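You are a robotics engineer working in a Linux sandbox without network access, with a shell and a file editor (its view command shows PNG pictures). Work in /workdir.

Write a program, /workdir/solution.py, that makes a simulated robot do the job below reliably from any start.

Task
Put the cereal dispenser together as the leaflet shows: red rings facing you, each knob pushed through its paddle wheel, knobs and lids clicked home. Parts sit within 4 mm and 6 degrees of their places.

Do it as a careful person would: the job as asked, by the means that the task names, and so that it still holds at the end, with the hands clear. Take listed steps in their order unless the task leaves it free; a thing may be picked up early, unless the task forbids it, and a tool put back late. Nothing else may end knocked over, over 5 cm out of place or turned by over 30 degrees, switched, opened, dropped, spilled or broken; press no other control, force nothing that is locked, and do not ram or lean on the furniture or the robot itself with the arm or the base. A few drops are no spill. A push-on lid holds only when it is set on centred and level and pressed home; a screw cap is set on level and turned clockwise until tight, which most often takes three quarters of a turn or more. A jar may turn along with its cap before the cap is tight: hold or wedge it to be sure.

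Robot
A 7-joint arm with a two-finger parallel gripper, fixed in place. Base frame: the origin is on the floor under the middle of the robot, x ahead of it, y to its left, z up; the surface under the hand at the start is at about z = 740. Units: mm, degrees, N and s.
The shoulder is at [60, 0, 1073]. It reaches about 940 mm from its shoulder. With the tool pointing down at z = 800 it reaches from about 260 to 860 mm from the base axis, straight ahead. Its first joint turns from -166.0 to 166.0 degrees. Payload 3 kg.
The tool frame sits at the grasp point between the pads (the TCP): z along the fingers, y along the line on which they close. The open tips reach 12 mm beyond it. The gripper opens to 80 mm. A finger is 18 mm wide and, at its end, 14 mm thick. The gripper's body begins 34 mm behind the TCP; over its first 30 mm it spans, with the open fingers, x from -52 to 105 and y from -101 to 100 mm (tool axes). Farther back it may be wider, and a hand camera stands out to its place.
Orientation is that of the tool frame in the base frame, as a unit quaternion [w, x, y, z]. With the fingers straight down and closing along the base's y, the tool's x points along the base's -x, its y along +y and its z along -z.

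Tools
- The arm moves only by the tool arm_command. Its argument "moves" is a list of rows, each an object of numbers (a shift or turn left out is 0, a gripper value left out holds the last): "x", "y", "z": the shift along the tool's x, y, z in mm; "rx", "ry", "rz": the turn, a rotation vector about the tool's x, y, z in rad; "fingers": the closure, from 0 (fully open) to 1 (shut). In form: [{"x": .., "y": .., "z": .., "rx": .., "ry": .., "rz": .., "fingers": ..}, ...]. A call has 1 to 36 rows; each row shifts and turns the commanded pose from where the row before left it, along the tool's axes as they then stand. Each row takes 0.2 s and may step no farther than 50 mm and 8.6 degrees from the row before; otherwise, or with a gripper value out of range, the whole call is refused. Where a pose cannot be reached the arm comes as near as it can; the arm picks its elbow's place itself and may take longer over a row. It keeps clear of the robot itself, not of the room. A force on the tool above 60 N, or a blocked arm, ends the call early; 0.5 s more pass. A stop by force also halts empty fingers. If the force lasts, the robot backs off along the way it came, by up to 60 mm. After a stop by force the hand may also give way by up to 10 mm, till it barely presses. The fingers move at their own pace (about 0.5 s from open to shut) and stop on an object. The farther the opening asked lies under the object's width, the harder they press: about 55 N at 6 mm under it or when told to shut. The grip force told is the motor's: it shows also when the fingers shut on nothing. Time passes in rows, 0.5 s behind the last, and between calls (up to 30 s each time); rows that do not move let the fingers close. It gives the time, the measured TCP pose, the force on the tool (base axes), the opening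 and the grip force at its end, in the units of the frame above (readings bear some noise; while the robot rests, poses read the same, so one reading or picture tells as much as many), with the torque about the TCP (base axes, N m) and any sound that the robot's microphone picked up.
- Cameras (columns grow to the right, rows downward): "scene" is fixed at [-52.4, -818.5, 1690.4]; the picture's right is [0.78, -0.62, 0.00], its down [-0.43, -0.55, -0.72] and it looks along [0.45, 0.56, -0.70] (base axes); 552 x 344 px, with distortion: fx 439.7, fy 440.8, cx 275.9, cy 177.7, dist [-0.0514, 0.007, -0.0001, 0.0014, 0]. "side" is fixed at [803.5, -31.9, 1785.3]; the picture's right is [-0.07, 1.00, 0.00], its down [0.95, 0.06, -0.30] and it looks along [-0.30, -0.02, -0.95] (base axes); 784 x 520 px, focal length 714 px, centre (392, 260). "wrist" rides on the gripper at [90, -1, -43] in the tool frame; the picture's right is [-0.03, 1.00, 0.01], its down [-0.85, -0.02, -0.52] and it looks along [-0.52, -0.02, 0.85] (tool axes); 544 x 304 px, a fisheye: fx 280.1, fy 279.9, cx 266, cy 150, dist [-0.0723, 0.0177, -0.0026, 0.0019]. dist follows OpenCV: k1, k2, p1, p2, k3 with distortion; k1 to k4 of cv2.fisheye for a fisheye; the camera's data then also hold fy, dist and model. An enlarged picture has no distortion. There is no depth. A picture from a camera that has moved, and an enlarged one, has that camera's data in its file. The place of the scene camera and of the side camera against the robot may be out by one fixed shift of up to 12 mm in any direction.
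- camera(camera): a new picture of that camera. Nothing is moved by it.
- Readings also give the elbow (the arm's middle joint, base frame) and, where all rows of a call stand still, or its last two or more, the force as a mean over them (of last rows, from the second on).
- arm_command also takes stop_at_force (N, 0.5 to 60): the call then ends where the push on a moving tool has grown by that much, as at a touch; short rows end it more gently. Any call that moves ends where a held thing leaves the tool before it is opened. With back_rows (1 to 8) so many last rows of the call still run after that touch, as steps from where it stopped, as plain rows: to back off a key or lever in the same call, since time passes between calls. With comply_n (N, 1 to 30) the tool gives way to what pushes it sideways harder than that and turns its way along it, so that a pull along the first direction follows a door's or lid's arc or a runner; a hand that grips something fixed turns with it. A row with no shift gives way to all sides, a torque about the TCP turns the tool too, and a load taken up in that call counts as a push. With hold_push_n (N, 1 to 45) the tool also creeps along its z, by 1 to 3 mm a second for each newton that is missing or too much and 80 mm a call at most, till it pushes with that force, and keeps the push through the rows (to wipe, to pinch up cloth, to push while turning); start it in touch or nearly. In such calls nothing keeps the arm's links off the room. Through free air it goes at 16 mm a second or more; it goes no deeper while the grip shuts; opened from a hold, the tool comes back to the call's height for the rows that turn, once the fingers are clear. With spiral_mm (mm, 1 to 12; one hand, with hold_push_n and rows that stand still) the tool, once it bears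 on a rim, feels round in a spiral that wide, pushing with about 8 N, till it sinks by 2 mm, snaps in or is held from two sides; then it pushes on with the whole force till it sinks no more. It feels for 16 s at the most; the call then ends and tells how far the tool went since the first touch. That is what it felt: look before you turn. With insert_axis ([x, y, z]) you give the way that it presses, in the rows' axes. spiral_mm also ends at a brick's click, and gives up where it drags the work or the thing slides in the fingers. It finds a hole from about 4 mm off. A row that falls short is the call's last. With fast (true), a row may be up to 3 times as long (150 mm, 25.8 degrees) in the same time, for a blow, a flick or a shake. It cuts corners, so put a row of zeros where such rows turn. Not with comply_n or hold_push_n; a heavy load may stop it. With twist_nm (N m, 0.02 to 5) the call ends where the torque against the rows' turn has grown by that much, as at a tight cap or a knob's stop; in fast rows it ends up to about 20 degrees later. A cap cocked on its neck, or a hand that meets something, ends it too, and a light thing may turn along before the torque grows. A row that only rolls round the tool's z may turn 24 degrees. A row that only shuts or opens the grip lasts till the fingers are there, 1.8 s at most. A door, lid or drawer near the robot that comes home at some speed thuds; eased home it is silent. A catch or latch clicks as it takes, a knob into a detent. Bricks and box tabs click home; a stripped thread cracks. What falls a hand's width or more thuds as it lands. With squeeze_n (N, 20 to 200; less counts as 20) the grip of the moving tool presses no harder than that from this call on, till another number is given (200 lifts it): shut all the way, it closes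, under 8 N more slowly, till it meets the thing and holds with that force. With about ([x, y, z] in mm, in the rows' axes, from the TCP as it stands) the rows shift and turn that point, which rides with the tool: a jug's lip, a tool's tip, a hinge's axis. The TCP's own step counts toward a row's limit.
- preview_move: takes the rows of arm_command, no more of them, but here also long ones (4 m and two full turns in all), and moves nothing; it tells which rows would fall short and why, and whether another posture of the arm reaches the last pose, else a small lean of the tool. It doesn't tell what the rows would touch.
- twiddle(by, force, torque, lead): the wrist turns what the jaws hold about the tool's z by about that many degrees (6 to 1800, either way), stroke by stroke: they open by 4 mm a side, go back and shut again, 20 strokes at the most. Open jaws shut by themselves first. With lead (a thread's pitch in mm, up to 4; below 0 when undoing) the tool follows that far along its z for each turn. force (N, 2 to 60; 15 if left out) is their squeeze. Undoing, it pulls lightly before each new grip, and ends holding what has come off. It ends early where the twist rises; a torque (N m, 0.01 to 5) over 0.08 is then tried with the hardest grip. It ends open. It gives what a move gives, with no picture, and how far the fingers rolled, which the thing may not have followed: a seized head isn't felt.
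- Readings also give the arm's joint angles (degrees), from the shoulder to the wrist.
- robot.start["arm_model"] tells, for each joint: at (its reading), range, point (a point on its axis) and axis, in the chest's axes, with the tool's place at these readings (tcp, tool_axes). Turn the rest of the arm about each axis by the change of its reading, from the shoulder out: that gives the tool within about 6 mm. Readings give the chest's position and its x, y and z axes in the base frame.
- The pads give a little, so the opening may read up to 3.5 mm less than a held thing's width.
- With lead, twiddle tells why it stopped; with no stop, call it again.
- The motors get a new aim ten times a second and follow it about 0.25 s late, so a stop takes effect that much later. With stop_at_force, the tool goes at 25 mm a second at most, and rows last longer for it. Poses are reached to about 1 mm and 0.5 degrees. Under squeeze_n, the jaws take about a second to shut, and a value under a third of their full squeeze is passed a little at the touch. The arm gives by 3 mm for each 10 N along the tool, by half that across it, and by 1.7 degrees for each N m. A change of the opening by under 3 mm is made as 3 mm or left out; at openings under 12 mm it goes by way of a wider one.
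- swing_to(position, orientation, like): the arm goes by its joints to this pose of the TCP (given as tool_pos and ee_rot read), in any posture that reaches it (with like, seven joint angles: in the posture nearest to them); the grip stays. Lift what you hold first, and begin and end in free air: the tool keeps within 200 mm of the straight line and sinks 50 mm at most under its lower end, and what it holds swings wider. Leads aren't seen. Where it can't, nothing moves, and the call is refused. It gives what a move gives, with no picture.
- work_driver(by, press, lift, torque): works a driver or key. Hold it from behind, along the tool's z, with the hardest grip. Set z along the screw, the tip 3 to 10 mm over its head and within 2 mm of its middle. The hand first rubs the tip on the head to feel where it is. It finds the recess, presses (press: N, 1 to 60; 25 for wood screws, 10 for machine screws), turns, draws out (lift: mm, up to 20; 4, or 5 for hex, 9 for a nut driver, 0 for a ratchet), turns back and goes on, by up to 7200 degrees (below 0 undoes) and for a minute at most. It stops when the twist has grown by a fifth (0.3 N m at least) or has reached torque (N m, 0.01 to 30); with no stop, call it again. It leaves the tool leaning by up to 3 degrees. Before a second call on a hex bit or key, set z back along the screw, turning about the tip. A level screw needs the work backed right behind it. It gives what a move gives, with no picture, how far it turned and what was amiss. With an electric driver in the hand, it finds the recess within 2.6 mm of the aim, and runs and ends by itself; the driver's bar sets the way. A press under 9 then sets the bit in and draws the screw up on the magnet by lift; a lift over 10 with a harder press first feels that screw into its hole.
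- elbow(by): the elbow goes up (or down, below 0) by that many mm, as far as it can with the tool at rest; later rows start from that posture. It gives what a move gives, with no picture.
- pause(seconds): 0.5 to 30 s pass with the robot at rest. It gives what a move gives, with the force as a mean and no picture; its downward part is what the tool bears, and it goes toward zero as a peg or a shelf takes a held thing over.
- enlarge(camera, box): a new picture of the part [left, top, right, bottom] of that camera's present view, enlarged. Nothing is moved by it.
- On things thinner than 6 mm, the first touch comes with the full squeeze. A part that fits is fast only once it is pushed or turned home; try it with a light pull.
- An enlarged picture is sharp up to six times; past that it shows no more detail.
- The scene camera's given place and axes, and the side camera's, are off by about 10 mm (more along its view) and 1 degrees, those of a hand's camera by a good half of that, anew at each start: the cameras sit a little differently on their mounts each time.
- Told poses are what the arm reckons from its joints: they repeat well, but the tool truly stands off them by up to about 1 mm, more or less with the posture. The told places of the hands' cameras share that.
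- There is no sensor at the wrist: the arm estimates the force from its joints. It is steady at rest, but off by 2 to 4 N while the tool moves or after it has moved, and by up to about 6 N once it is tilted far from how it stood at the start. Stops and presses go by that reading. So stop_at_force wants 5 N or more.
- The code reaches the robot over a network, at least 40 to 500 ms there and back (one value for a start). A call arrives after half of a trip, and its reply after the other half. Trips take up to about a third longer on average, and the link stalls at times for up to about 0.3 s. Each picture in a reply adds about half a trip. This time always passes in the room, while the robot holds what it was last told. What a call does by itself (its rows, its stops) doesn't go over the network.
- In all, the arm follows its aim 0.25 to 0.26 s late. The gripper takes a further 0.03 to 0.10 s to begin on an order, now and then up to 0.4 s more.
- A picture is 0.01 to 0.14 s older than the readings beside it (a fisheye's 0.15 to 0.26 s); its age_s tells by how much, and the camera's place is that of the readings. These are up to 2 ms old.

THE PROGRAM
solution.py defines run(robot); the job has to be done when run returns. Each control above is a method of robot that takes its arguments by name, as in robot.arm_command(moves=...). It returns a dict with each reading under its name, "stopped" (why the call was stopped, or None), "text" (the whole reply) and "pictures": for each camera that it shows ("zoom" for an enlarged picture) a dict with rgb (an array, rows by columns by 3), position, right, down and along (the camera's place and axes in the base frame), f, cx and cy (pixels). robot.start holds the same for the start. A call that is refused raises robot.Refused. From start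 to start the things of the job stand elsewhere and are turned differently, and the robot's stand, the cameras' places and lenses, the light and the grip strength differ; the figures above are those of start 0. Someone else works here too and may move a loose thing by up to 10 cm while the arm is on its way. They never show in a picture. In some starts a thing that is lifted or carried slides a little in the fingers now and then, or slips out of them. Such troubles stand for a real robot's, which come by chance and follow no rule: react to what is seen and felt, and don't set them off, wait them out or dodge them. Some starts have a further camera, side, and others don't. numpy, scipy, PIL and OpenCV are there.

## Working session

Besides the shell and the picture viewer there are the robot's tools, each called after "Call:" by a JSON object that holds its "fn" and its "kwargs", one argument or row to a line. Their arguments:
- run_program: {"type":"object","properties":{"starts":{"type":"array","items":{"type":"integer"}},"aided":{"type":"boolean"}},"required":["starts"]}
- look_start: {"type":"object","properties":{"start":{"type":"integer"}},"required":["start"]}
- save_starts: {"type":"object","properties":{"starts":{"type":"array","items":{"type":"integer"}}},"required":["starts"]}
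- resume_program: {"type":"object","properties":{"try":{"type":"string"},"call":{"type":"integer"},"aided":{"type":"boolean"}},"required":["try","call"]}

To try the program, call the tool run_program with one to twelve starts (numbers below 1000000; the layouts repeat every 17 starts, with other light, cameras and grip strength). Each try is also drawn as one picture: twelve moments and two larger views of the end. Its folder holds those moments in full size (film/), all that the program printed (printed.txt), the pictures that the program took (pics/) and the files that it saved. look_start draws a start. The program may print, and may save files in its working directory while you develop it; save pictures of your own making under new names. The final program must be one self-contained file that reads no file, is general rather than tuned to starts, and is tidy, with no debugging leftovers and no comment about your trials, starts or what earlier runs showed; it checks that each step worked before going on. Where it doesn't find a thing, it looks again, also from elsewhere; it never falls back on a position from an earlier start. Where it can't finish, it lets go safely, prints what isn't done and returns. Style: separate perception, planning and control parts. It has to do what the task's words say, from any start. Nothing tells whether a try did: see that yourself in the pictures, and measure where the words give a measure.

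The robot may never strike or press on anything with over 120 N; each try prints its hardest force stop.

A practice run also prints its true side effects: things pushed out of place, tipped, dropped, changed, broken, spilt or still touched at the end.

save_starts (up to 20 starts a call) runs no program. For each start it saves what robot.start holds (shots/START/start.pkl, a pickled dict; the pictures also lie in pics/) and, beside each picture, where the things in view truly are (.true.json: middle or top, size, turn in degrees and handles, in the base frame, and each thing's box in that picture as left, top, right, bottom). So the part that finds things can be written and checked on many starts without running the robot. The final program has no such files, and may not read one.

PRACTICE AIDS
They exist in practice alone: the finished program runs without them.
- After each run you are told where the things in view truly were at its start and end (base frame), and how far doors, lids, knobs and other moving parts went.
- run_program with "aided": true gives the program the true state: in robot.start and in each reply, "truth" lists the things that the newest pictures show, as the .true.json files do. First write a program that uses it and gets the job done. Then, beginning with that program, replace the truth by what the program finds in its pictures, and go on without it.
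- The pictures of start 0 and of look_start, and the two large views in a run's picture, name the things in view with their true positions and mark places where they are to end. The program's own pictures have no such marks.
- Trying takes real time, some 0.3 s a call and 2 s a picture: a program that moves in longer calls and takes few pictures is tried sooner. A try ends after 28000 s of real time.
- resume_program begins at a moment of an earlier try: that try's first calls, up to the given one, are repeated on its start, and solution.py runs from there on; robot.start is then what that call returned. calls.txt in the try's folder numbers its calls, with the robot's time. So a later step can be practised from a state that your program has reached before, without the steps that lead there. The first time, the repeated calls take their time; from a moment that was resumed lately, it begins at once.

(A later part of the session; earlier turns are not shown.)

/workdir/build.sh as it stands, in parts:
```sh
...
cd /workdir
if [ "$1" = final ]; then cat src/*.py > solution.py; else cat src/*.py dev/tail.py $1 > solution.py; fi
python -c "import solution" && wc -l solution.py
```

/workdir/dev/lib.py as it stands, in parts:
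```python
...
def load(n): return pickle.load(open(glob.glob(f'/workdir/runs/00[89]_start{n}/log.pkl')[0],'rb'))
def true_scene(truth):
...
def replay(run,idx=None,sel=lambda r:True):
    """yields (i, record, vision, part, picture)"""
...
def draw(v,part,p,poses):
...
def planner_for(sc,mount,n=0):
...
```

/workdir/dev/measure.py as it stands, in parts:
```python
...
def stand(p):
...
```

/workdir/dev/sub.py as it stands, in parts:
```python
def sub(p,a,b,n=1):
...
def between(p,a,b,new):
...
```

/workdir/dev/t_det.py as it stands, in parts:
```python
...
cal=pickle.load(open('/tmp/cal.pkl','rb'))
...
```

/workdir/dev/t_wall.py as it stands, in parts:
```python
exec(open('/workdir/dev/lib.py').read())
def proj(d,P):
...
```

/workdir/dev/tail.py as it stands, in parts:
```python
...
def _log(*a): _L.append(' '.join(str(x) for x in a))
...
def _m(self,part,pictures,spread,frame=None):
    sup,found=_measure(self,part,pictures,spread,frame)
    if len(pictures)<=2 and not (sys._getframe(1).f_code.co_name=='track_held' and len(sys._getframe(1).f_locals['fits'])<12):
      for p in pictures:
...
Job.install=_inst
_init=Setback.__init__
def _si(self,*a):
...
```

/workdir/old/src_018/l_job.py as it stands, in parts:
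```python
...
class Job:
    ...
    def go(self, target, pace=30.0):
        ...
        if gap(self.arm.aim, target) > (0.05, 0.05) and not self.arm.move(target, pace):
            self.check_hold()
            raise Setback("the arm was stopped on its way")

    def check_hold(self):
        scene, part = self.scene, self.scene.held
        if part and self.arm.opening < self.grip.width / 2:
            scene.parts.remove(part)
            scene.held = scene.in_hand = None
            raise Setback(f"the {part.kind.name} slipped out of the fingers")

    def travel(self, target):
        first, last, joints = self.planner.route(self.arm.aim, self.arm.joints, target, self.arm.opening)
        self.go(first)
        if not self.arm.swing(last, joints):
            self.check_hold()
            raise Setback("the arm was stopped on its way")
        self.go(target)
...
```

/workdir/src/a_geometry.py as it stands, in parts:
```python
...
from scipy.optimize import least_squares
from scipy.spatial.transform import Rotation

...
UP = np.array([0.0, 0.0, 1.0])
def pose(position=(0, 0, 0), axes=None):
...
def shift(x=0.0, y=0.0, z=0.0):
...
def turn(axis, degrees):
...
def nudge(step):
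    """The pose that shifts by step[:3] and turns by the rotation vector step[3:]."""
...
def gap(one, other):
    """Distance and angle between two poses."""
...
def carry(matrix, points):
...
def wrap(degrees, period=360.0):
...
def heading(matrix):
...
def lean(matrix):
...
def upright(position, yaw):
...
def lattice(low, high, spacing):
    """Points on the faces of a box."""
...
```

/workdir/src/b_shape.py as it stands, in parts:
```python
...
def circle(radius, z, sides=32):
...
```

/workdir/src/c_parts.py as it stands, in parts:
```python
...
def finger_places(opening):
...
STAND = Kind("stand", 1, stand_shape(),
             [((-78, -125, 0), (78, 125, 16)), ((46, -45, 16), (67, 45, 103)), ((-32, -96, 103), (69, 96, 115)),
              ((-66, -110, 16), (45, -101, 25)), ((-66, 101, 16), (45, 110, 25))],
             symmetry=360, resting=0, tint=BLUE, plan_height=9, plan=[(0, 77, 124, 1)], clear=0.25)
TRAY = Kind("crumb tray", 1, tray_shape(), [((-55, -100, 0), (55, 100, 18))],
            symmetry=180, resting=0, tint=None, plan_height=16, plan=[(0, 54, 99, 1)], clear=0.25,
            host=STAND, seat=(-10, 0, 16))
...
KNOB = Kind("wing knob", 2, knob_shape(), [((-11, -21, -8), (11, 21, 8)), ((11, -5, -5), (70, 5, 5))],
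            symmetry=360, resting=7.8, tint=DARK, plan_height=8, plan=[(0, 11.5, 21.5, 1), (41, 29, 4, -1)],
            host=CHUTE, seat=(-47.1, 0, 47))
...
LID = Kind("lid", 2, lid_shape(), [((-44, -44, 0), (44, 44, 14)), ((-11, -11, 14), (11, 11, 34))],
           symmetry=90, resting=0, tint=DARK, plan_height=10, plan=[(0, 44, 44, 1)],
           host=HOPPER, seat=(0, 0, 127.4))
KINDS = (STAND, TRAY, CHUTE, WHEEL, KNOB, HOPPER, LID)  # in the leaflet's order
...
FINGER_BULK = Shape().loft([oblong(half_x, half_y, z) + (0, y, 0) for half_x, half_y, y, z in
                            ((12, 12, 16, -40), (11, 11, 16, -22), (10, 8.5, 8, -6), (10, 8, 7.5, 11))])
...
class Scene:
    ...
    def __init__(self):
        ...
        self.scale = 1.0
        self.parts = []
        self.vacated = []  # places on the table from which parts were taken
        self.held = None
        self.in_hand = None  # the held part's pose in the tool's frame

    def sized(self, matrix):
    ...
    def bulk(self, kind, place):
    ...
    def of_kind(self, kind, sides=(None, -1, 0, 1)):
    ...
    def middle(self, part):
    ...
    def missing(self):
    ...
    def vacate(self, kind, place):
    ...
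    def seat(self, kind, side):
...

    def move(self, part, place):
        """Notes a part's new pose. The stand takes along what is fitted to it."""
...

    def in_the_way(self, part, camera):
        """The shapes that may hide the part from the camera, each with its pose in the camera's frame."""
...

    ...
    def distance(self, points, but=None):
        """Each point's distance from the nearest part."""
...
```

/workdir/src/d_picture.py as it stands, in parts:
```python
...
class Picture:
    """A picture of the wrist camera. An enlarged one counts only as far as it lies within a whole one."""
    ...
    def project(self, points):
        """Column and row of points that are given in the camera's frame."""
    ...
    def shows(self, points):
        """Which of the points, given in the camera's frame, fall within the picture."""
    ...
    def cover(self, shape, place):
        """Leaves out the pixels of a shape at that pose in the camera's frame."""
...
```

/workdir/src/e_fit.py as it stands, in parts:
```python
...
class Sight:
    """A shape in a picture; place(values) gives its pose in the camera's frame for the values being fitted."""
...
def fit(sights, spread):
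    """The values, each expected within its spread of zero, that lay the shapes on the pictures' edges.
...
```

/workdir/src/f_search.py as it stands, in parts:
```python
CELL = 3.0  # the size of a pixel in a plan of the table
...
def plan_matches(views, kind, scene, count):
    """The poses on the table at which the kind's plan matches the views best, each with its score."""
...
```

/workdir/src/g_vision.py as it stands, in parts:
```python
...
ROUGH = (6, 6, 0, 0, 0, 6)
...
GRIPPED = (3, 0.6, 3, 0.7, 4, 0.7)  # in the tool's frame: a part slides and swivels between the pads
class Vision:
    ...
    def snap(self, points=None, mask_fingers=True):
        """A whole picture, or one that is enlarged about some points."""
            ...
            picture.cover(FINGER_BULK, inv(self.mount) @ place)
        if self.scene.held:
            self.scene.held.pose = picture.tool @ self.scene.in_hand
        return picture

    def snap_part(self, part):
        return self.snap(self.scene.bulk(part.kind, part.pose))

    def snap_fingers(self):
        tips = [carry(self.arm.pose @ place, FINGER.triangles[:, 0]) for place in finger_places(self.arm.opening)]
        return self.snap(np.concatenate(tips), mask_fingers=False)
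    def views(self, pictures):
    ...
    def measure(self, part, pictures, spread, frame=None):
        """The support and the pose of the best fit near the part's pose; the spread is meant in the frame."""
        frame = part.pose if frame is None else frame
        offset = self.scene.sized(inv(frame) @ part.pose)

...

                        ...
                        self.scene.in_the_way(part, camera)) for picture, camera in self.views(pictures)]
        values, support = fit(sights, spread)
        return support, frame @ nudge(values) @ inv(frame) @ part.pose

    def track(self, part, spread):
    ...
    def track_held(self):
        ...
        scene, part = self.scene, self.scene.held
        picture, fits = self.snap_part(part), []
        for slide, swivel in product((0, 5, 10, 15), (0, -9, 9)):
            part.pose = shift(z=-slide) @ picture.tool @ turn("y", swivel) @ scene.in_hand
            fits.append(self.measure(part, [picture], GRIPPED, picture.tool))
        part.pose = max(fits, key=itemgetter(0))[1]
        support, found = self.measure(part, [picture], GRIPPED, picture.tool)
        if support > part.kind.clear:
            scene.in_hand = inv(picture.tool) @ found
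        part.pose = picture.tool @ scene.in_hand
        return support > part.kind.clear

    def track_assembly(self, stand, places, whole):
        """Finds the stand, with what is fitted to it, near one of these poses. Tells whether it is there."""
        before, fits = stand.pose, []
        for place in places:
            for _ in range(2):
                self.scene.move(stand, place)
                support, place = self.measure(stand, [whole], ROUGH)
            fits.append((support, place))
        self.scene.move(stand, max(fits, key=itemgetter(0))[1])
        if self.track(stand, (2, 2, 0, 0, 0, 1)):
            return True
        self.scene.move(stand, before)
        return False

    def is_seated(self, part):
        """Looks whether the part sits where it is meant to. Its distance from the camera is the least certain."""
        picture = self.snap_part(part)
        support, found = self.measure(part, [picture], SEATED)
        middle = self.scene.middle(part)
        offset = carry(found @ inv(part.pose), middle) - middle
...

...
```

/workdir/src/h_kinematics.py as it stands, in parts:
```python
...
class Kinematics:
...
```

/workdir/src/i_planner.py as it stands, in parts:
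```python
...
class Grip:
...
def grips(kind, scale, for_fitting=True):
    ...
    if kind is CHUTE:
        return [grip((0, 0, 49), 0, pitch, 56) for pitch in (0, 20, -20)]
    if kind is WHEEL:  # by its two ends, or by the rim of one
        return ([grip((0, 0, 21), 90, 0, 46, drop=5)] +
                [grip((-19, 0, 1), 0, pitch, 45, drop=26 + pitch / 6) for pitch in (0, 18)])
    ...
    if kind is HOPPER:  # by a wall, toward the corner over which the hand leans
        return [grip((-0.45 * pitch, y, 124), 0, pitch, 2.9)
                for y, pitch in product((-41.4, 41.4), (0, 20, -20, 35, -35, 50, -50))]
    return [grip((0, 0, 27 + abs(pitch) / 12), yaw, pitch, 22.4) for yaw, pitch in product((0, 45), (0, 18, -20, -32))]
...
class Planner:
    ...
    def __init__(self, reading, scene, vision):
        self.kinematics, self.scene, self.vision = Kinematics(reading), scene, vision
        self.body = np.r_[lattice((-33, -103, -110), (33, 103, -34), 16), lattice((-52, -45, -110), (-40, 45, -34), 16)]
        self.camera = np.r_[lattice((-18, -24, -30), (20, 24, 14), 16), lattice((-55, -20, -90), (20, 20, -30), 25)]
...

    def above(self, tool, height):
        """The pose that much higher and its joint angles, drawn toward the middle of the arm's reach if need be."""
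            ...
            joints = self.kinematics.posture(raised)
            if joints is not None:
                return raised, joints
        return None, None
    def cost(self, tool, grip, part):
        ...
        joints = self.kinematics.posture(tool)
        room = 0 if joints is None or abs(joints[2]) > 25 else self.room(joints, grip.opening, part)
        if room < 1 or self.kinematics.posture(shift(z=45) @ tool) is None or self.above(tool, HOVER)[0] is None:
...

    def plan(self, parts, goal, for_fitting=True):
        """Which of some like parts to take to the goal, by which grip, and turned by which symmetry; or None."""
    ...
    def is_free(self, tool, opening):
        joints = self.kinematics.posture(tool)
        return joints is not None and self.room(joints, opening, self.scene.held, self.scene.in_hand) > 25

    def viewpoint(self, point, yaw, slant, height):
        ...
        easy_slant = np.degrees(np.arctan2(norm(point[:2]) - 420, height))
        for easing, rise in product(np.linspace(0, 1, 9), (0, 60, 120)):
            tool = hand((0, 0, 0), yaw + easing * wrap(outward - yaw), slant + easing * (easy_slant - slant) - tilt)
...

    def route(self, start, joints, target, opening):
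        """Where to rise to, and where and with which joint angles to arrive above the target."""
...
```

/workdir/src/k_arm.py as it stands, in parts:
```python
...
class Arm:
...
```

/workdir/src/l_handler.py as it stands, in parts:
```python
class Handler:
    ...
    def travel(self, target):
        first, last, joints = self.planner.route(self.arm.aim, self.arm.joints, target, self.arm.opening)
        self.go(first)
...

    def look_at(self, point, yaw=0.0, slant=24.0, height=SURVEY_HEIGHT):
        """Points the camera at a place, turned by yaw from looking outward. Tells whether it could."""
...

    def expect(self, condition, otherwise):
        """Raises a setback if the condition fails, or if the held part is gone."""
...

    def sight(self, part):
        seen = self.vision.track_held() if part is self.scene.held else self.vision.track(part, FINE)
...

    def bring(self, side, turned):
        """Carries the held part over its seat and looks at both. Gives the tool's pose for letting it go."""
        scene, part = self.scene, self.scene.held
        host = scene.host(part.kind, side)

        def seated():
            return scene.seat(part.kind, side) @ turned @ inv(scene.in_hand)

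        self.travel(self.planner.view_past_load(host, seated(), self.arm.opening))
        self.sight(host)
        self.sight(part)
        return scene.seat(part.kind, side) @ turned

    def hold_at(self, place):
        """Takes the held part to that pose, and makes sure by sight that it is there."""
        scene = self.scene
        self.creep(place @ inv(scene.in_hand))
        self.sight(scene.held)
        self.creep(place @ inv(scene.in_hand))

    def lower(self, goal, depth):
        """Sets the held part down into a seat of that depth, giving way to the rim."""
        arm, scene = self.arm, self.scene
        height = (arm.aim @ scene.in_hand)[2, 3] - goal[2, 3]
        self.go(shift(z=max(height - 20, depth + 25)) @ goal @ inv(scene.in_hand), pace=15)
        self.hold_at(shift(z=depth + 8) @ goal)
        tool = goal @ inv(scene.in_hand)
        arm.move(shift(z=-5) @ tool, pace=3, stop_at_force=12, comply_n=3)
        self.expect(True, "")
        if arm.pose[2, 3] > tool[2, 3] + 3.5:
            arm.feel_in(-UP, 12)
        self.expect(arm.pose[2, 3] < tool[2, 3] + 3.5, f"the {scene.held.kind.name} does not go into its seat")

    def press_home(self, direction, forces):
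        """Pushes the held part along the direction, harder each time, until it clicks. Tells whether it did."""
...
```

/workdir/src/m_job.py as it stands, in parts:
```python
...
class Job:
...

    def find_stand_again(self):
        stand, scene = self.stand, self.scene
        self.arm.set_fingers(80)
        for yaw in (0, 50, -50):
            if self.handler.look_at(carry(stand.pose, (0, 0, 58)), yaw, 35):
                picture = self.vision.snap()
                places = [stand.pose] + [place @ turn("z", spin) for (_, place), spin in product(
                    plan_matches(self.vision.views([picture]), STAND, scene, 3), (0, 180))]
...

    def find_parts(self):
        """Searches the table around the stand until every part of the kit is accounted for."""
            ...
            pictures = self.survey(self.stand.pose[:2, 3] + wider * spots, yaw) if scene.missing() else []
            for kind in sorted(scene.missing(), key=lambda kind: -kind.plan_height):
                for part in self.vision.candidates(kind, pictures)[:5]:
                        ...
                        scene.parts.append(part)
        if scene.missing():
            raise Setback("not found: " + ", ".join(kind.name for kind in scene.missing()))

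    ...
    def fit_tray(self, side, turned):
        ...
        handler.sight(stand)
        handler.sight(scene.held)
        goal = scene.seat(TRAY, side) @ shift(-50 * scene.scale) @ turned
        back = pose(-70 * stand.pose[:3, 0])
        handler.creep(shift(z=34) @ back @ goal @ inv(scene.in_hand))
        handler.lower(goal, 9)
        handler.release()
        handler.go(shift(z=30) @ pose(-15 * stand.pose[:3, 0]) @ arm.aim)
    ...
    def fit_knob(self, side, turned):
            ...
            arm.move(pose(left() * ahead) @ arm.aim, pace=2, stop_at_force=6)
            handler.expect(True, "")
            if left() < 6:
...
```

View /workdir/v/m.png

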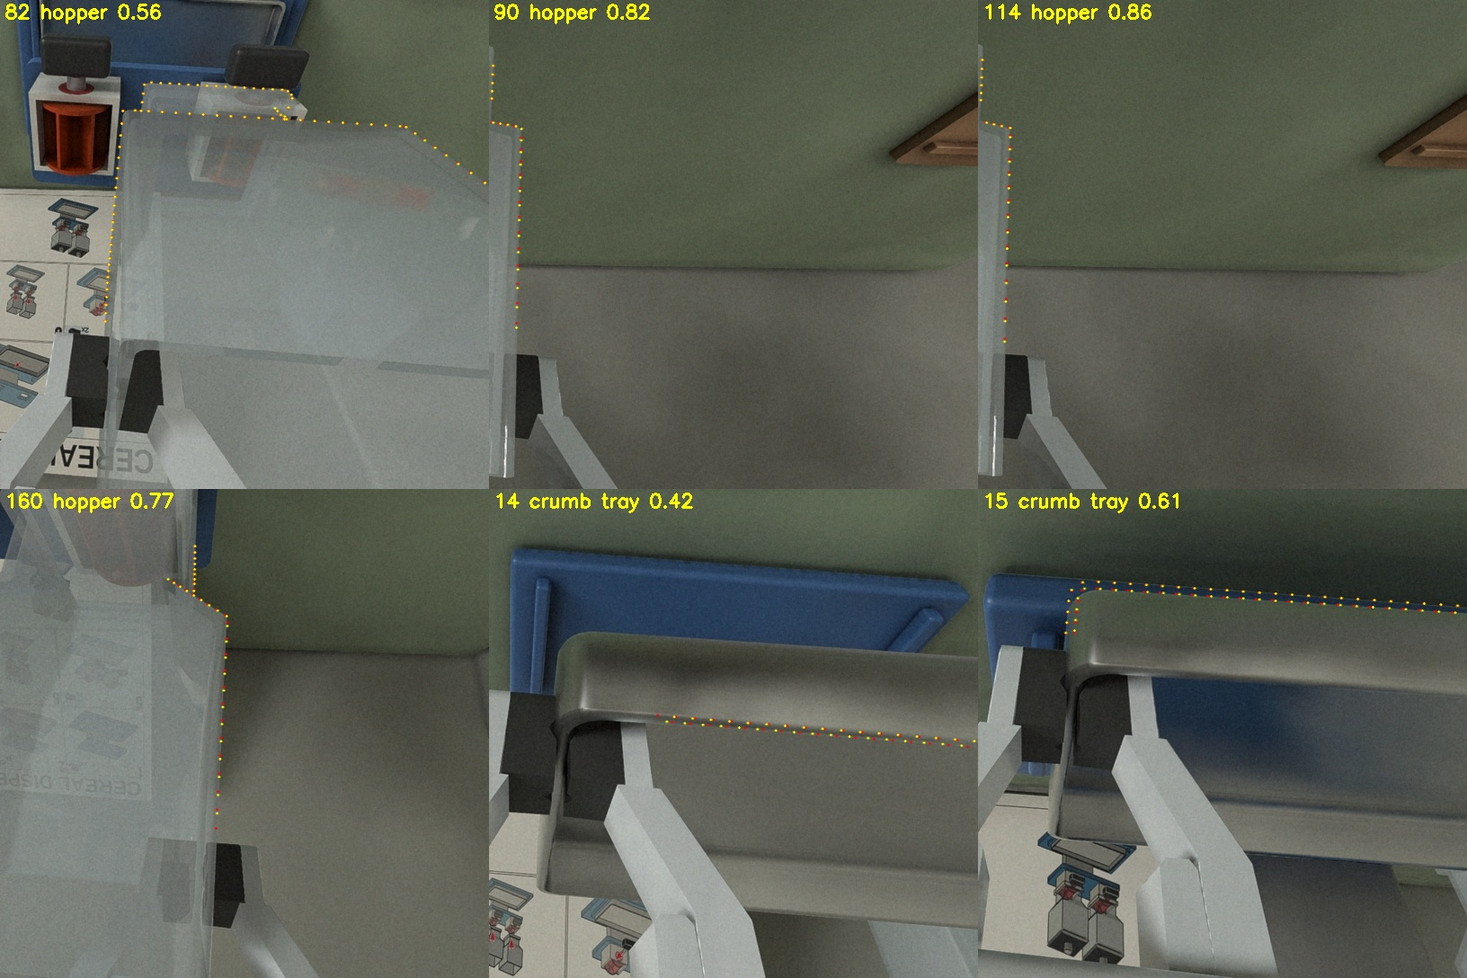

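```bash
cd /workdir && python - <<'E'
exec(open('dev/lib.py').read())
ims=[]
for i,r,v,part,p in replay('020_start8',[86,88,112]):
    st={86:[0]*6,88:[-3.6,0.1,3.8,0.1,4.6,0.1],112:[-5.1,0.1,4.1,0.1,5.6,0.1]}[i]
    nom=p.tool@inv(nudge(np.array(st,float)))@inv(p.tool)@r['found']; print(lean(nom),lean(r['found']))
    p.whole=None
    ims.append(draw(v,part,p,[r['found'],nom]))
cv2.imwrite('v/m.png',cv2.resize(np.hstack(ims),None,fx=1.15,fy=1.15))
E
```

```text
1.2074182697257333e-06 8.537736462515939e-07
0.08414920423986277 4.658554031832945
0.22935492755869064 5.419478884490937
```

View /workdir/v/m.png

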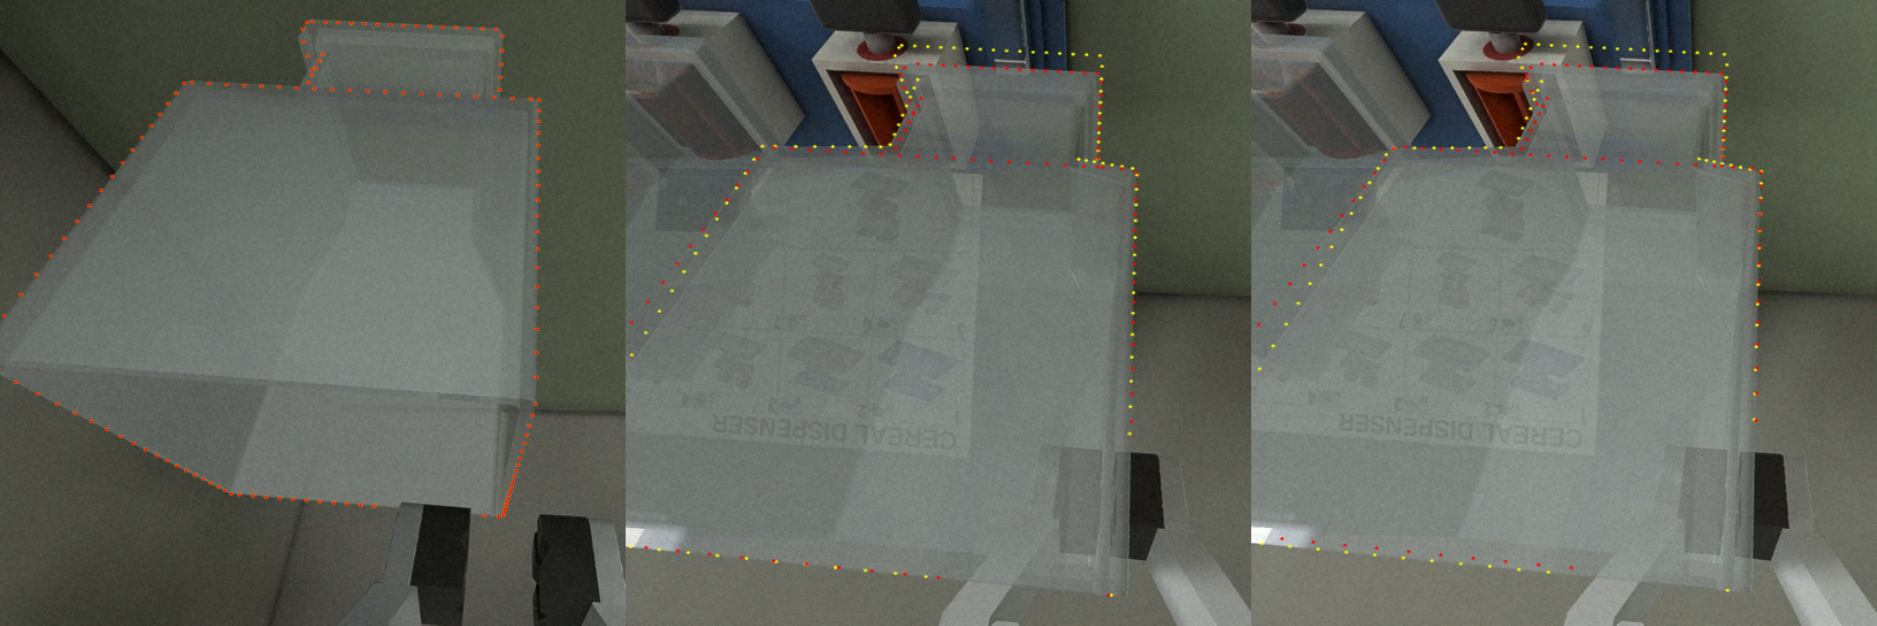

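```bash
cd /workdir && cat dev/t_det.py | head -12 && cat >> src/f_search.py <<'E'
def table_end(views, middle):
    """A frame on the table's left end, with y pointing off the table: the clearest long line left of the middle."""
    offsets, rated = np.arange(330, 900, CELL), []
    for yaw in np.arange(-36, 37, 1.5):
        grid = carry(upright(middle, yaw), np.stack(np.meshgrid(np.linspace(-260, 200, 40), offsets, 0), -1)[:, :, 0])
        scores = 0
        for picture, camera in views:
            points = carry(inv(camera), grid)
            tones, shown = picture.tones(picture.project(points), 0.7), picture.shows(points)
            steps = (tones[4:] - tones[:-4]) * (shown[4:] & shown[:-4])[..., None]
            scores = scores + norm(np.median(steps, axis=1), axis=1)
        rated.append((scores.max(), upright(middle, yaw) @ shift(y=offsets[2 + scores.argmax()])))
    return max(rated, key=itemgetter(0))


E
python - <<'E'
exec(open('dev/lib.py').read())
d=load(0); print([(type(x), x.keys() if isinstance(x,dict) else len(x)) for x in d['log'][:2]],len(d['log'])); c=pickle.load(open('/tmp/cal.pkl','rb')); print(c[0].keys())
E
```

```text
exec(open('/workdir/dev/lib.py').read())
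cal=pickle.load(open('/tmp/cal.pkl','rb'))
kinds=[eval(k) for k in sys.argv[1].split(',')]
for n in map(int,sys.argv[2:]):
    d=load(n); T=true_scene(d['truth']); views=[]; E=cal[n]['E']; mount=cal[n]['mount']@E
    for l in d['log']:
        if l['tag']!='survey': continue
        p=Picture(l['pic'])
        for a in (0,180): p.cover(FINGER_BULK,inv(mount)@turn('z',a)@shift(y=l['w']/2))
        views.append((p,p.told@E))
    out=f'{n:2d} v{len(views)} '; t0=time.time()
    for k in kinds:
[(<class 'dict'>, dict_keys(['tag', 'pic', 'T', 'w', 'truth'])), (<class 'dict'>, dict_keys(['tag', 'pic', 'T', 'w', 'truth']))] 13
dict_keys(['S', 'E', 's', 'mount'])
```

```bash
cd /workdir && cat > dev/t_end.py <<'E'
exec(open('/workdir/dev/lib.py').read())
cal=pickle.load(open('/tmp/cal.pkl','rb')); ims=[]; ends={}
for n in range(17):
    d=load(n); T=true_scene(d['truth']); views=[]; E=cal[n]['E']; mount=cal[n]['mount']@E
    for l in d['log']:
        if l['tag']!='survey': continue
        p=Picture(l['pic'])
        for a in (0,180): p.cover(FINGER_BULK,inv(mount)@turn('z',a)@shift(y=l['w']/2))
        views.append((p,p.told@E))
    t=time.time(); s,F=table_end(views,T.parts[0].pose[:3,3]); ends[n]=F
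    near=sorted((-(inv(F)@p.pose)[1,3],p.kind.name) for p in T.parts)[:2]
    print(n,len(views),f'{s:.2f} yaw {heading(F):.1f} stand {-(inv(F)@T.parts[0].pose)[1,3]:.0f} robot {-inv(F)[1,3]:.0f}',[(round(a),b) for a,b in near],f'{time.time()-t:.1f}s')
    line=carry(F,[(x,0,0) for x in range(-260,200,20)]); p,c=max(views,key=lambda v:v[1][1,3]); im=p.rgb[...,::-1].copy()
    for u in p.project(carry(inv(c),line)): cv2.circle(im,tuple(u.astype(int)),2,(0,255,255),-1)
    ims.append(cv2.resize(im,None,fx=.5,fy=.5,interpolation=cv2.INTER_AREA))
pickle.dump(ends,open('/workdir/dev/ends.pkl','wb'))
ims.append(ims[0]*0); cv2.imwrite('v/m.png',np.vstack([np.hstack(ims[i:i+6]) for i in range(0,18,6)]))
E
cp /tmp/cal.pkl dev/cal.pkl; python dev/t_end.py
```

```text
0 6 0.88 yaw -12.0 stand 525 robot 549 [(114, 'hopper'), (195, 'paddle wheel')] 0.5s
1 3 0.48 yaw -1.5 stand 471 robot 601 [(150, 'hopper'), (177, 'chute')] 0.2s
2 6 1.31 yaw 13.5 stand 465 robot 578 [(99, 'hopper'), (120, 'chute')] 0.5s
3 3 0.19 yaw 30.0 stand 390 robot 9 [(-92, 'chute'), (-21, 'hopper')] 0.2s
4 3 0.30 yaw 6.0 stand 480 robot 479 [(87, 'chute'), (101, 'hopper')] 0.2s
5 5 0.56 yaw 10.5 stand 477 robot 544 [(151, 'chute'), (177, 'paddle wheel')] 0.4s
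6 3 0.34 yaw -1.5 stand 552 robot 564 [(140, 'paddle wheel'), (195, 'hopper')] 0.2s
7 3 0.20 yaw -4.5 stand 531 robot 687 [(132, 'hopper'), (155, 'chute')] 0.2s
8 6 0.49 yaw 12.0 stand 543 robot 654 [(100, 'chute'), (156, 'hopper')] 0.5s
9 6 1.10 yaw 3.0 stand 483 robot 549 [(139, 'chute'), (148, 'hopper')] 0.5s
10 6 0.65 yaw 10.5 stand 543 robot 646 [(103, 'hopper'), (195, 'paddle wheel')] 0.5s
11 6 0.69 yaw -12.0 stand 510 robot 561 [(138, 'hopper'), (168, 'chute')] 0.5s
12 6 1.43 yaw 0.0 stand 504 robot 520 [(123, 'chute'), (153, 'hopper')] 0.5s
13 6 0.80 yaw -6.0 stand 510 robot 651 [(89, 'hopper'), (154, 'chute')] 0.5s
14 6 1.15 yaw 10.5 stand 552 robot 479 [(171, 'hopper'), (186, 'chute')] 0.5s
15 6 0.63 yaw 3.0 stand 522 robot 618 [(110, 'hopper'), (140, 'chute')] 0.4s
16 6 1.20 yaw -7.5 stand 540 robot 495 [(120, 'hopper'), (203, 'chute')] 0.4s
```

View /workdir/v/m.png

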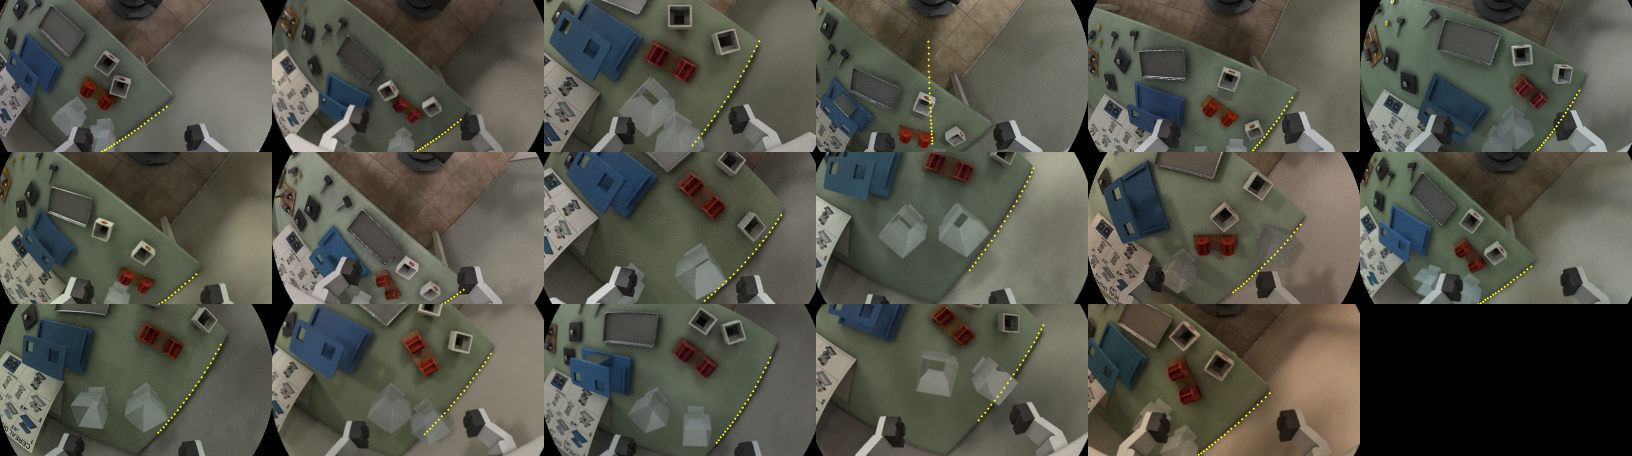

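```bash
cd /workdir && python - <<'E'
exec(open('/workdir/dev/lib.py').read())
cal=pickle.load(open('/tmp/cal.pkl','rb')); ends=pickle.load(open('dev/ends.pkl','rb'))
for n in range(17):
    if n==3: continue
    d=load(n); T=true_scene(d['truth']); E=cal[n]['E']; F=ends[n]; x0=inv(F)[0,3]; o=[]
    for l in d['log']:
        if l['tag']!='survey': continue
        p=Picture(l['pic']); c=p.told@E; ys=np.arange(-60,120,2.)
        G=carry(F,np.stack(np.meshgrid(np.linspace(x0,x0+250,30),ys,-740),-1)[:,:,0]); P=carry(inv(c),G); t=p.tones(p.project(P),.7); s=p.shows(P)
        sc=norm(np.median((t[4:]-t[:-4])*(s[4:]&s[:-4])[...,None],axis=1),axis=1)
        if sc.max()>.12: o.append((int(ys[2+sc.argmax()]),round(float(sc.max()),2)))
    print(n,o)
E
```

```text
0 [(-18, 0.4), (-18, 0.4)]
1 [(0, 0.15), (-2, 0.19)]
2 [(8, 0.29)]
4 [(6, 0.42)]
5 [(2, 0.32), (0, 0.4)]
6 [(-4, 0.39), (-4, 0.4)]
7 [(-10, 0.32), (-12, 0.36)]
8 [(6, 0.23), (4, 0.29)]
9 [(0, 0.34)]
10 [(0, 0.42), (-4, 0.49), (-6, 0.53)]
11 [(-8, 0.37), (-8, 0.37)]
12 [(14, 0.42), (12, 0.4), (102, 0.15)]
13 [(-6, 0.28), (-6, 0.33)]
14 [(4, 0.26), (4, 0.3)]
15 [(12, 0.23)]
16 [(-10, 0.34), (-10, 0.45)]
```

```bash
cd /workdir && python - <<'E'
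exec(open('dev/sub.py').read())
sub('src/a_geometry.py','from scipy.spatial.transform','from scipy.spatial import ConvexHull\nfrom scipy.spatial.transform')
p='src/c_parts.py'
sub(p,'''        self.parts = []
''','''        self.parts = []
        self.wall = shift(y=2000)  # a frame on the table's left end, with y pointing into the wall there
        self.spread = np.zeros((1, 3))  # the lines that bound the robot and the kit as it was laid out
''')
sub(p,'''    def in_the_way(''','''    def wall_gap(self, points):
        return -carry(inv(self.wall), points)[..., 1]

    def note_spread(self):
        points = np.concatenate([circle(150, 0), *(self.bulk(part.kind, part.pose) for part in self.parts)])
        self.spread = ConvexHull(np.array([*points, *self.vacated])[:, :2]).equations

    def overhang(self, points):
        """How far the points reach out beyond the kit, to where the leaflet and other things stand."""
        return (points[:, :2] @ self.spread[:, :2].T + self.spread[:, 2]).max()

    def in_the_way(''')
between(p,'    def move(self, part, place):','    def wall_gap(','''    def group(self, part):
        """The parts that move as one with it: the stand takes along what is fitted to it."""
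        return [other for other in self.parts if other.side is not None] if part.kind is STAND else [part]

    def move(self, part, place):
        change = place @ inv(part.pose)
        for member in self.group(part):
            member.pose = change @ member.pose

''')
sub('src/f_search.py','    return max(rated, key=itemgetter(0))\n','    return max(rated, key=itemgetter(0))[1]\n')
sub('src/f_search.py','np.arange(-36, 37, 1.5)','np.arange(-30, 30.1, 0.75)')
p='src/g_vision.py'
sub(p,'''        if self.scene.held:
            self.scene.held.pose = picture.tool @ self.scene.in_hand
        return picture

    def snap_part(self, part):
''','''        return picture

    def snap_part(self, part):
        self.arm.rest()
        if self.scene.held:
            self.scene.held.pose = self.arm.pose @ self.scene.in_hand
''')
between(p,'        offset = self.scene.sized(inv(frame) @ part.pose)','        values, support = fit(sights, spread)','''
        def place(seen_frame, member, values):
            return seen_frame @ nudge(values) @ self.scene.sized(inv(frame) @ member.pose)

        sights = [Sight(picture, member.kind.shape, partial(place, inv(camera) @ frame, member),
                        self.scene.in_the_way(member, camera))
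                  for (picture, camera), member in product(self.views(pictures), self.scene.group(part))]
''')
between(p,'        picture, fits = self.snap_part(part), []','    def is_seated','''        picture, fits = self.snap_part(part), []
        support, found = self.measure(part, [picture], np.multiply(GRIPPED, (0.3, 1, 0.3, 1, 0.2, 1)), picture.tool)
        for slide, swivel in product((0, 5, 10, 15), (0, -9, 9)):
            part.pose = shift(z=-slide) @ picture.tool @ turn("y", swivel) @ scene.in_hand
            fits.append(self.measure(part, [picture], GRIPPED, picture.tool))
        part.pose = max(fits, key=itemgetter(0))[1]
        slid = self.measure(part, [picture], GRIPPED, picture.tool)
        if slid[0] > support + 0.08:
            support, found = slid
        if support > part.kind.clear:
            scene.in_hand = inv(picture.tool) @ found
        part.pose = picture.tool @ scene.in_hand
        return support > part.kind.clear

    def track_stand(self, stand):
        """Finds the stand again, with what is fitted to it, even if it was pushed aside. Tells whether it did."""
        whole, before, fits = self.snap(), stand.pose, []
        for _, place in [(0, before), *plan_matches(self.views([whole]), STAND, self.scene, 3)]:
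            place = upright(place[:3, 3], heading(before) + wrap(heading(place) - heading(before), 180))
            for _ in range(2):
                self.scene.move(stand, place)
                support, place = self.measure(stand, [whole], ROUGH)
            fits.append((support - min(0.06, sum(gap(before, place)) / 200), place))
        self.scene.move(stand, max(fits, key=itemgetter(0))[1])
        if self.track(stand, (2, 2, 0, 0, 0, 1)):
            return True
        self.scene.move(stand, before)
        return False

''')
p='src/i_planner.py'
sub(p,'for pitch in (0, 20, -20)]','for pitch in (0, 18, -18, 34, -36)]')
sub(p,'''        return [grip((-0.45 * pitch, y, 124), 0, pitch, 2.9)
                for y, pitch in product((-41.4, 41.4), (0, 20, -20, 35, -35, 50, -50))]''','''        return [grip((-0.45 * pitch, y, min(124, 117 + abs(pitch) / 3)), 0, pitch, 2.9)
                for y, pitch in product((-41.4, 41.4), (0, 13, -13, 24, -24, 36, -36, 50, -50))]''')
sub(p,'''[grip((0, 0, 21), 90, 0, 46, drop=5)] +''','''[grip((0, 0, 21), 90, 0, 46, drop=5)] +''')
between(p,'        self.body = np.r_','    def above(','''        self.body = np.concatenate([lattice(low, high, 16) for low, high in (
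            ((-26, -102, -110), (26, 102, -34)), ((-52, -45, -110), (33, 45, -34)), ((-32, -75, -110), (32, 75, -34)))])
        self.camera = np.r_[lattice((-18, -24, -30), (20, 24, 14), 16), lattice((-55, -20, -90), (20, 20, -30), 25)]

    def arm_balls(self, joints):
        """The tool's pose, and the middles and radii of balls that cover the hand, its camera and the forearm."""
        tool = self.kinematics.forward(joints)[0]
        middles, radii = self.kinematics.forearm(joints)
        points = carry(tool, np.r_[self.body, self.camera + self.vision.mount[:3, 3]])
        return tool, np.r_[points, middles], np.r_[np.zeros(len(points)), radii]

    def room(self, joints, opening, part, in_hand=None):
        """The least distance from the arm and its load to the work. The fingers are free to touch the part."""
        tool, middles, radii = self.arm_balls(joints)
        fingers = [carry(tool @ place, FINGER_BULK.triangles[:, 0]) for place in finger_places(opening)]
        load = [] if in_hand is None else [self.scene.bulk(part.kind, tool @ in_hand)]
        return min(self.scene.distance(np.concatenate(fingers + load), part).min(),
                   (np.minimum(self.scene.distance(middles, part), middles[:, 2] - self.scene.table) - radii).min())

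    def wall_room(self, joints):
        _, middles, radii = self.arm_balls(joints)
        return (self.scene.wall_gap(middles) - radii).min()

''')
between(p,'        room = 0 if joints is None or abs(joints[2])','    def plan(self','''        if joints is None or abs(joints[2]) > 25:
            return np.inf
        room = min(self.room(joints, grip.opening, part), self.wall_room(joints) - 4)
        if room < 1 or self.kinematics.posture(shift(z=45) @ tool) is None or self.above(tool, HOVER)[0] is None:
            return np.inf
        overhang = self.scene.overhang(self.arm_balls(joints)[1])
        return awkwardness(tool, joints) + max(0, 16 - room) / 3 + max(0, overhang - 30) / 30

''')
sub(p,'''            if joints is not None:
                return raised, joints''','''            if joints is not None and self.wall_room(joints) > 3:
                return raised, joints''')
sub(p,'''        return joints is not None and self.room(joints, opening, self.scene.held, self.scene.in_hand) > 25
''','''        if joints is None or self.wall_room(joints) < 25:
            return False
        return self.room(joints, opening, self.scene.held, self.scene.in_hand) > 25
''')
s=open(p).read(); s=s[:s.index('    def route(')]+'''    def inboard(self, tool, joints):
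        """The pose and joint angles, drawn so far from the wall that the hand can swing and turn."""
        tool = pose(min(0, self.scene.wall_gap(tool[:3, 3]) - 200) * self.scene.wall[:3, 1]) @ tool
        drawn = self.kinematics.posture(tool)
        return tool, joints if drawn is None else drawn

    def route(self, start, joints, target, opening):
        """Four poses with their joint angles: above the start, before and after the swing, and above the target."""
        scene = self.scene
        for height in min(start[2, 3], target[2, 3]) + np.arange(0, 480, 30):
            first = self.above(start, height - start[2, 3]) if height > start[2, 3] else (start, joints)
            last = self.above(target, max(0, height - target[2, 3]))
            if first[0] is None or last[0] is None:
                continue
            stops = [first, self.inboard(*first), self.inboard(*last), last]
            legs = [np.linspace(one, other, 2 + int(np.abs(other - one).max() / 3))
                    for (_, one), (_, other) in zip(stops, stops[1:])]
            if (all(self.room(angles, opening, scene.held, scene.in_hand) > 22 for angles in np.concatenate(legs))
                    and min(map(self.wall_room, legs[1])) > 15):
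                return stops
        raise Setback("there is no free way for the arm")


'''
s=s.replace('''        tool = pose(min(0, self.scene.wall_gap(tool[:3, 3]) - 200) * self.scene.wall[:3, 1]) @ tool
        drawn = self.kinematics.posture(tool)
        return tool, joints if drawn is None else drawn
''','''        lacking = 200 - self.scene.wall_gap(tool[:3, 3])
        drawn = pose(-lacking * self.scene.wall[:3, 1]) @ tool
        posture = self.kinematics.posture(drawn) if lacking > 0 else None
        return (tool, joints) if posture is None else (drawn, posture)
''')
s=s.replace('''        for easing, rise in product(np.linspace(0, 1, 9), (0, 60, 120)):''','''        for easing, rise in product(np.linspace(0, 1, 9), (0, 60, 120)):''')
open(p,'w').write(s)
p='src/l_handler.py'
between(p,'        first, last, joints = self.planner.route','    def look_at','''        first, before, after, last = self.planner.route(self.arm.aim, self.arm.joints, target, self.arm.opening)
        self.go(first[0])
        self.go(before[0])
        self.expect(self.arm.swing(*after), "the arm was stopped on its way")
        self.go(last[0], stop_at_force=12)
        self.go(target, stop_at_force=12)

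''')
between(p,'    def bring(self','    def press_home','''    def bring(self, side, turned):
        """Carries the held part over its seat and looks at the part that takes it. Gives the pose of the seat."""
        scene, part = self.scene, self.scene.held
        host, tool = scene.host(part.kind, side), scene.seat(part.kind, side) @ turned @ inv(scene.in_hand)
        self.travel(self.planner.view_past_load(host, tool, self.arm.opening))
        self.sight(host)
        self.sight(part)
        return scene.seat(part.kind, side) @ turned

    def hold_at(self, place):
        """Takes the held part to that pose, and makes sure by sight that it is there."""
        scene = self.scene
        self.creep(place @ inv(scene.in_hand))
        self.sight(scene.held)
        self.creep(place @ inv(scene.in_hand))

    def lower(self, goal, depth):
        """Lines the held part up over a seat of that depth and sets it in."""
        height = (self.arm.aim @ self.scene.in_hand)[2, 3] - goal[2, 3]
        self.creep(shift(z=max(height - 20, depth + 25)) @ goal @ inv(self.scene.in_hand))
        self.hold_at(shift(z=depth + 8) @ goal)
        self.set_in(goal, 3.5)

    def set_in(self, goal, tolerance):
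        """Takes the held part down to its seat, giving way to the rim, and feels for the seat if it stops short."""
        arm, part, tool = self.arm, self.scene.held, goal @ inv(self.scene.in_hand)
        arm.move(shift(z=-5) @ tool, pace=3, stop_at_force=12, comply_n=3)
        self.check_hold()
        if arm.pose[2, 3] > tool[2, 3] + tolerance:
            arm.feel_in(-UP, 12)
        self.expect(arm.pose[2, 3] < tool[2, 3] + tolerance, f"the {part.kind.name} does not go into its seat")

''')
between(p,'    def expect(self','    def sight(','''    def check_hold(self):
        scene, part = self.scene, self.scene.held
        if part and self.arm.opening < self.grip.width / 2:
            part.pose = self.arm.pose @ scene.in_hand
            scene.held = scene.in_hand = None
            raise Setback(f"the {part.kind.name} slipped out of the fingers")

    def expect(self, condition, otherwise):
        self.check_hold()
        if not condition:
            raise Setback(otherwise)

''')
sub(p,'self.expect(True, "")','self.check_hold()',0)
p='src/m_job.py'
sub(p,'handler.expect(True, "")','handler.check_hold()',0)
between(p,'    def find_stand_again','    def find_parts','''    def find_stand_again(self):
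        self.arm.set_fingers(80)
        if not any(self.handler.look_at(self.scene.middle(self.stand), yaw, 35) and self.vision.track_stand(self.stand)
                   for yaw in (0, 50, -50)):
            raise Setback("the stand was not found")

''')
sub(p,'''            for kind in sorted(scene.missing()''','''            if len(scene.parts) == 1:
                scene.wall = table_end(self.vision.views(pictures), self.stand.pose[:3, 3])
            for kind in sorted(scene.missing()''')
sub(p,'''        if scene.missing():
            raise''','''        scene.note_spread()
        if scene.missing():
            raise''')
sub(p,'''        handler.sight(scene.held)
''','')
sub(p,'''        handler.lower(goal, 9)
''','''        handler.creep(shift(z=34) @ goal @ inv(scene.in_hand))
        handler.set_in(goal, 7)
''')
p='dev/tail.py'
sub(p,"len(sys._getframe(1).f_locals['fits'])<12):","spread is GRIPPED and len(sys._getframe(1).f_locals['fits'])<12) and sys._getframe(1).f_code.co_name!='track_stand':")
sub(p,"_init=Setback","""_te=table_end
def table_end(v,m):
    F=_te(v,m); _log('wall',round(heading(F),1),'robot',round(-inv(F)[1,3])); return F
_init=Setback""")
E
cat > dev/t_plan.py <<'E'
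exec(open('/workdir/dev/lib.py').read())
ends=pickle.load(open('dev/ends.pkl','rb')); ends[3]=turn('z',-9)@shift(y=668)
for n in map(int,sys.argv[1:]):
    cal=pickle.load(open('dev/cal.pkl','rb'))[n]; t0=time.time()
    sc=true_scene(load(n)['truth']); st=sc.parts[0]; st.side=0; pl=planner_for(sc,cal['mount']@cal['E'],n); sc.wall=ends[n]; sc.note_spread()
    o=f'{n:2d}'
    if abs(heading(st.pose))>90: o+=' turn '+str(bool(pl.plan([st],st.pose@turn('z',180)))); st.pose=st.pose@turn('z',180)
    for k in KINDS[1:]:
        o+=' |'+k.name[-5:]
        for side in ((0,) if k.count==1 else (1,-1) if k in(KNOB,LID) else (-1,1)):
            goal=sc.seat(k,side)@shift(-50*(k is TRAY))
            try:
                for _ in range(4):
                    plan=pl.plan(sc.of_kind(k,[None]),goal)
                    if plan: break
                    (p,g,tu),spot=pl.plan_making_room(sc.of_kind(k,[None])[0],goal); sc.vacate(p.kind,p.pose); p.pose=spot; o+=' MOVE-'+p.kind.name[-4:]
                if not plan: raise Setback('noplan')
                part,g,tu=plan; A=part.pose@g.tool; B=shift(z=g.drop)@goal@tu@g.tool
                rs=[min(pl.room(q:=pl.kinematics.posture(X),g.opening,part),pl.wall_room(q)) for X in (A,B)]
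                o+=f" p{np.degrees(np.arcsin(-A[2,0])):.0f}{'R' if g.drop>9 else ''}({rs[0]:.0f},{rs[1]:.0f})".replace('p-0','').replace('p0','')
                for X in (A,B):
                    q=pl.kinematics.posture(X)
                    if abs(q[2])+abs(q[4])>50: o+=f'q{q[2]:.0f},{q[4]:.0f}'
                if k is not TRAY:
                    sc.held=part; sc.in_hand=inv(g.tool); V=pl.view_past_load(sc.host(k,side),B,g.width); H=pl.above(A,HOVER)[0]
                    pl.route(H,pl.kinematics.posture(H),V,g.width)
            except Setback as e:
                o+=f' !!{str(e)[-16:]}'; part=sc.held or sc.of_kind(k,[None])[0]
            sc.vacate(k,part.pose); sc.held=sc.in_hand=None; part.pose=sc.seat(k,side); part.side=side
    print(o,f'{time.time()-t0:.0f}s',flush=True)
E
./build.sh; export OMP_NUM_THREADS=1; (python dev/t_plan.py 0 1 2 3 4 5 6 7 8 > /tmp/a.txt 2>&1 & python dev/t_plan.py 9 10 11 12 13 14 15 16 > /tmp/b.txt 2>&1; wait); cat /tmp/a.txt /tmp/b.txt
```

```text
1513 solution.py
 0 | tray (37,12) |chute (18,18) (61,18) |wheel R(8,3) R(29,3) | knob (30,7) (20,7) |opper (27,90) (50,18) |lid (51,8) p-20(38,7) 14s
 1 | tray (26,13) |chute (32,16) (34,16) |wheel (34,2) R(53,4) | knob (31,6) (41,6) |opper (84,83) p13(16,15) |lid (22,7) (55,7) 12s
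 2 | tray (2,12) |chute (26,20) (32,20) |wheel R(9,2) R(30,2) | knob (19,8) (28,8) |opper (16,97) (38,22) |lid (54,10) (11,10) 13s
 3 turn True | tray (28,12) |chute (66,18) (26,17) |wheel (35,2) R(25,3) | knob (18,7) (7,7) |opper (34,90) p-36(97,69) |lid (25,9) (55,9) 12s
 4 | tray (33,13) |chute (63,17) p18(8,15) |wheel (29,2) (65,2) | knob (29,7) (25,7) |opper (16,88) p13(98,15) |lid (47,8) (43,8) 13s
 5 | tray p-8(13,7) |chute (35,20) (35,18) |wheel R(9,2) R(41,2) | knob (42,8) (42,8)q-4,-82 |opper (25,95) (32,21) |lid (48,9) p18(21,8) 13s
 6 | tray (12,13) |chute (28,16) (58,16) |wheel R(8,4) (4,2) | knob (31,6) (28,6) |opper (46,83) p13(116,15) |lid (20,7) p18(18,6) 12s
 7 | tray (23,12) |chute (27,20) (54,20) |wheel (20,3) (32,3) | knob (31,8) (32,8) |opper p24(26,100) p24(86,18) |lid (55,10) (63,10) 12s
 8 | tray (37,12) |chute (58,20) (23,15) |wheel (17,3) (54,3) | knob (20,7) MOVE-knob (39,7) |opper (43,96) p24(72,18) |lid (45,10) p-20(37,9) 12s
 9 | tray p-8(9,6) |chute (43,16) (43,16) |wheel (20,2) R(44,4) | knob (21,6) (27,6) |opper (18,83) (83,17) |lid (53,7) (6,7) 13s
10 | tray (36,12) |chute (42,19) (31,19) |wheel (32,2) R(2,3) | knob (42,8) (11,8) |opper (38,93) p13(47,18) |lid (61,9) p18(27,8) 13s
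11 | tray (31,12) |chute (24,18) (41,18) |wheel (35,2) R(21,3) | knob (32,7) MOVE-knob (43,7) |opper (16,90) (75,18) |lid (53,9) (15,9) 15s
12 | tray (39,13) |chute (37,17) (32,17) |wheel (22,2) (44,2) | knob (20,7) (15,7) |opper (17,87) (63,17) |lid (18,8) (55,8) 13s
13 | tray (53,12)q10,55 |chute (32,18) (31,18) |wheel (35,2) (10,2) | knob (20,7) (12,7) |opper (29,91) (24,16) |lid (61,9) (28,9) 13s
14 turn True | tray (26,13) |chute (23,17) (51,17) |wheel (23,2) (41,2) | knob (31,6) (13,6) |opper (28,85) (91,17) |lid (35,8) p18(15,6) 13s
15 turn True | tray (8,13) |chute (24,16) (20,16) |wheel (8,1) MOVE-pper (31,1) | knob (29,6) MOVE-knob (36,6) |opper (47,83) (52,17) |lid (17,7) (57,7) 25s
16 | tray (8,12) |chute (23,20) (36,20) |wheel (35,3) R(52,2) | knob (28,8) (5,8) |opper (35,98) (38,23) |lid (63,10) p-20(25,9) 14s
```

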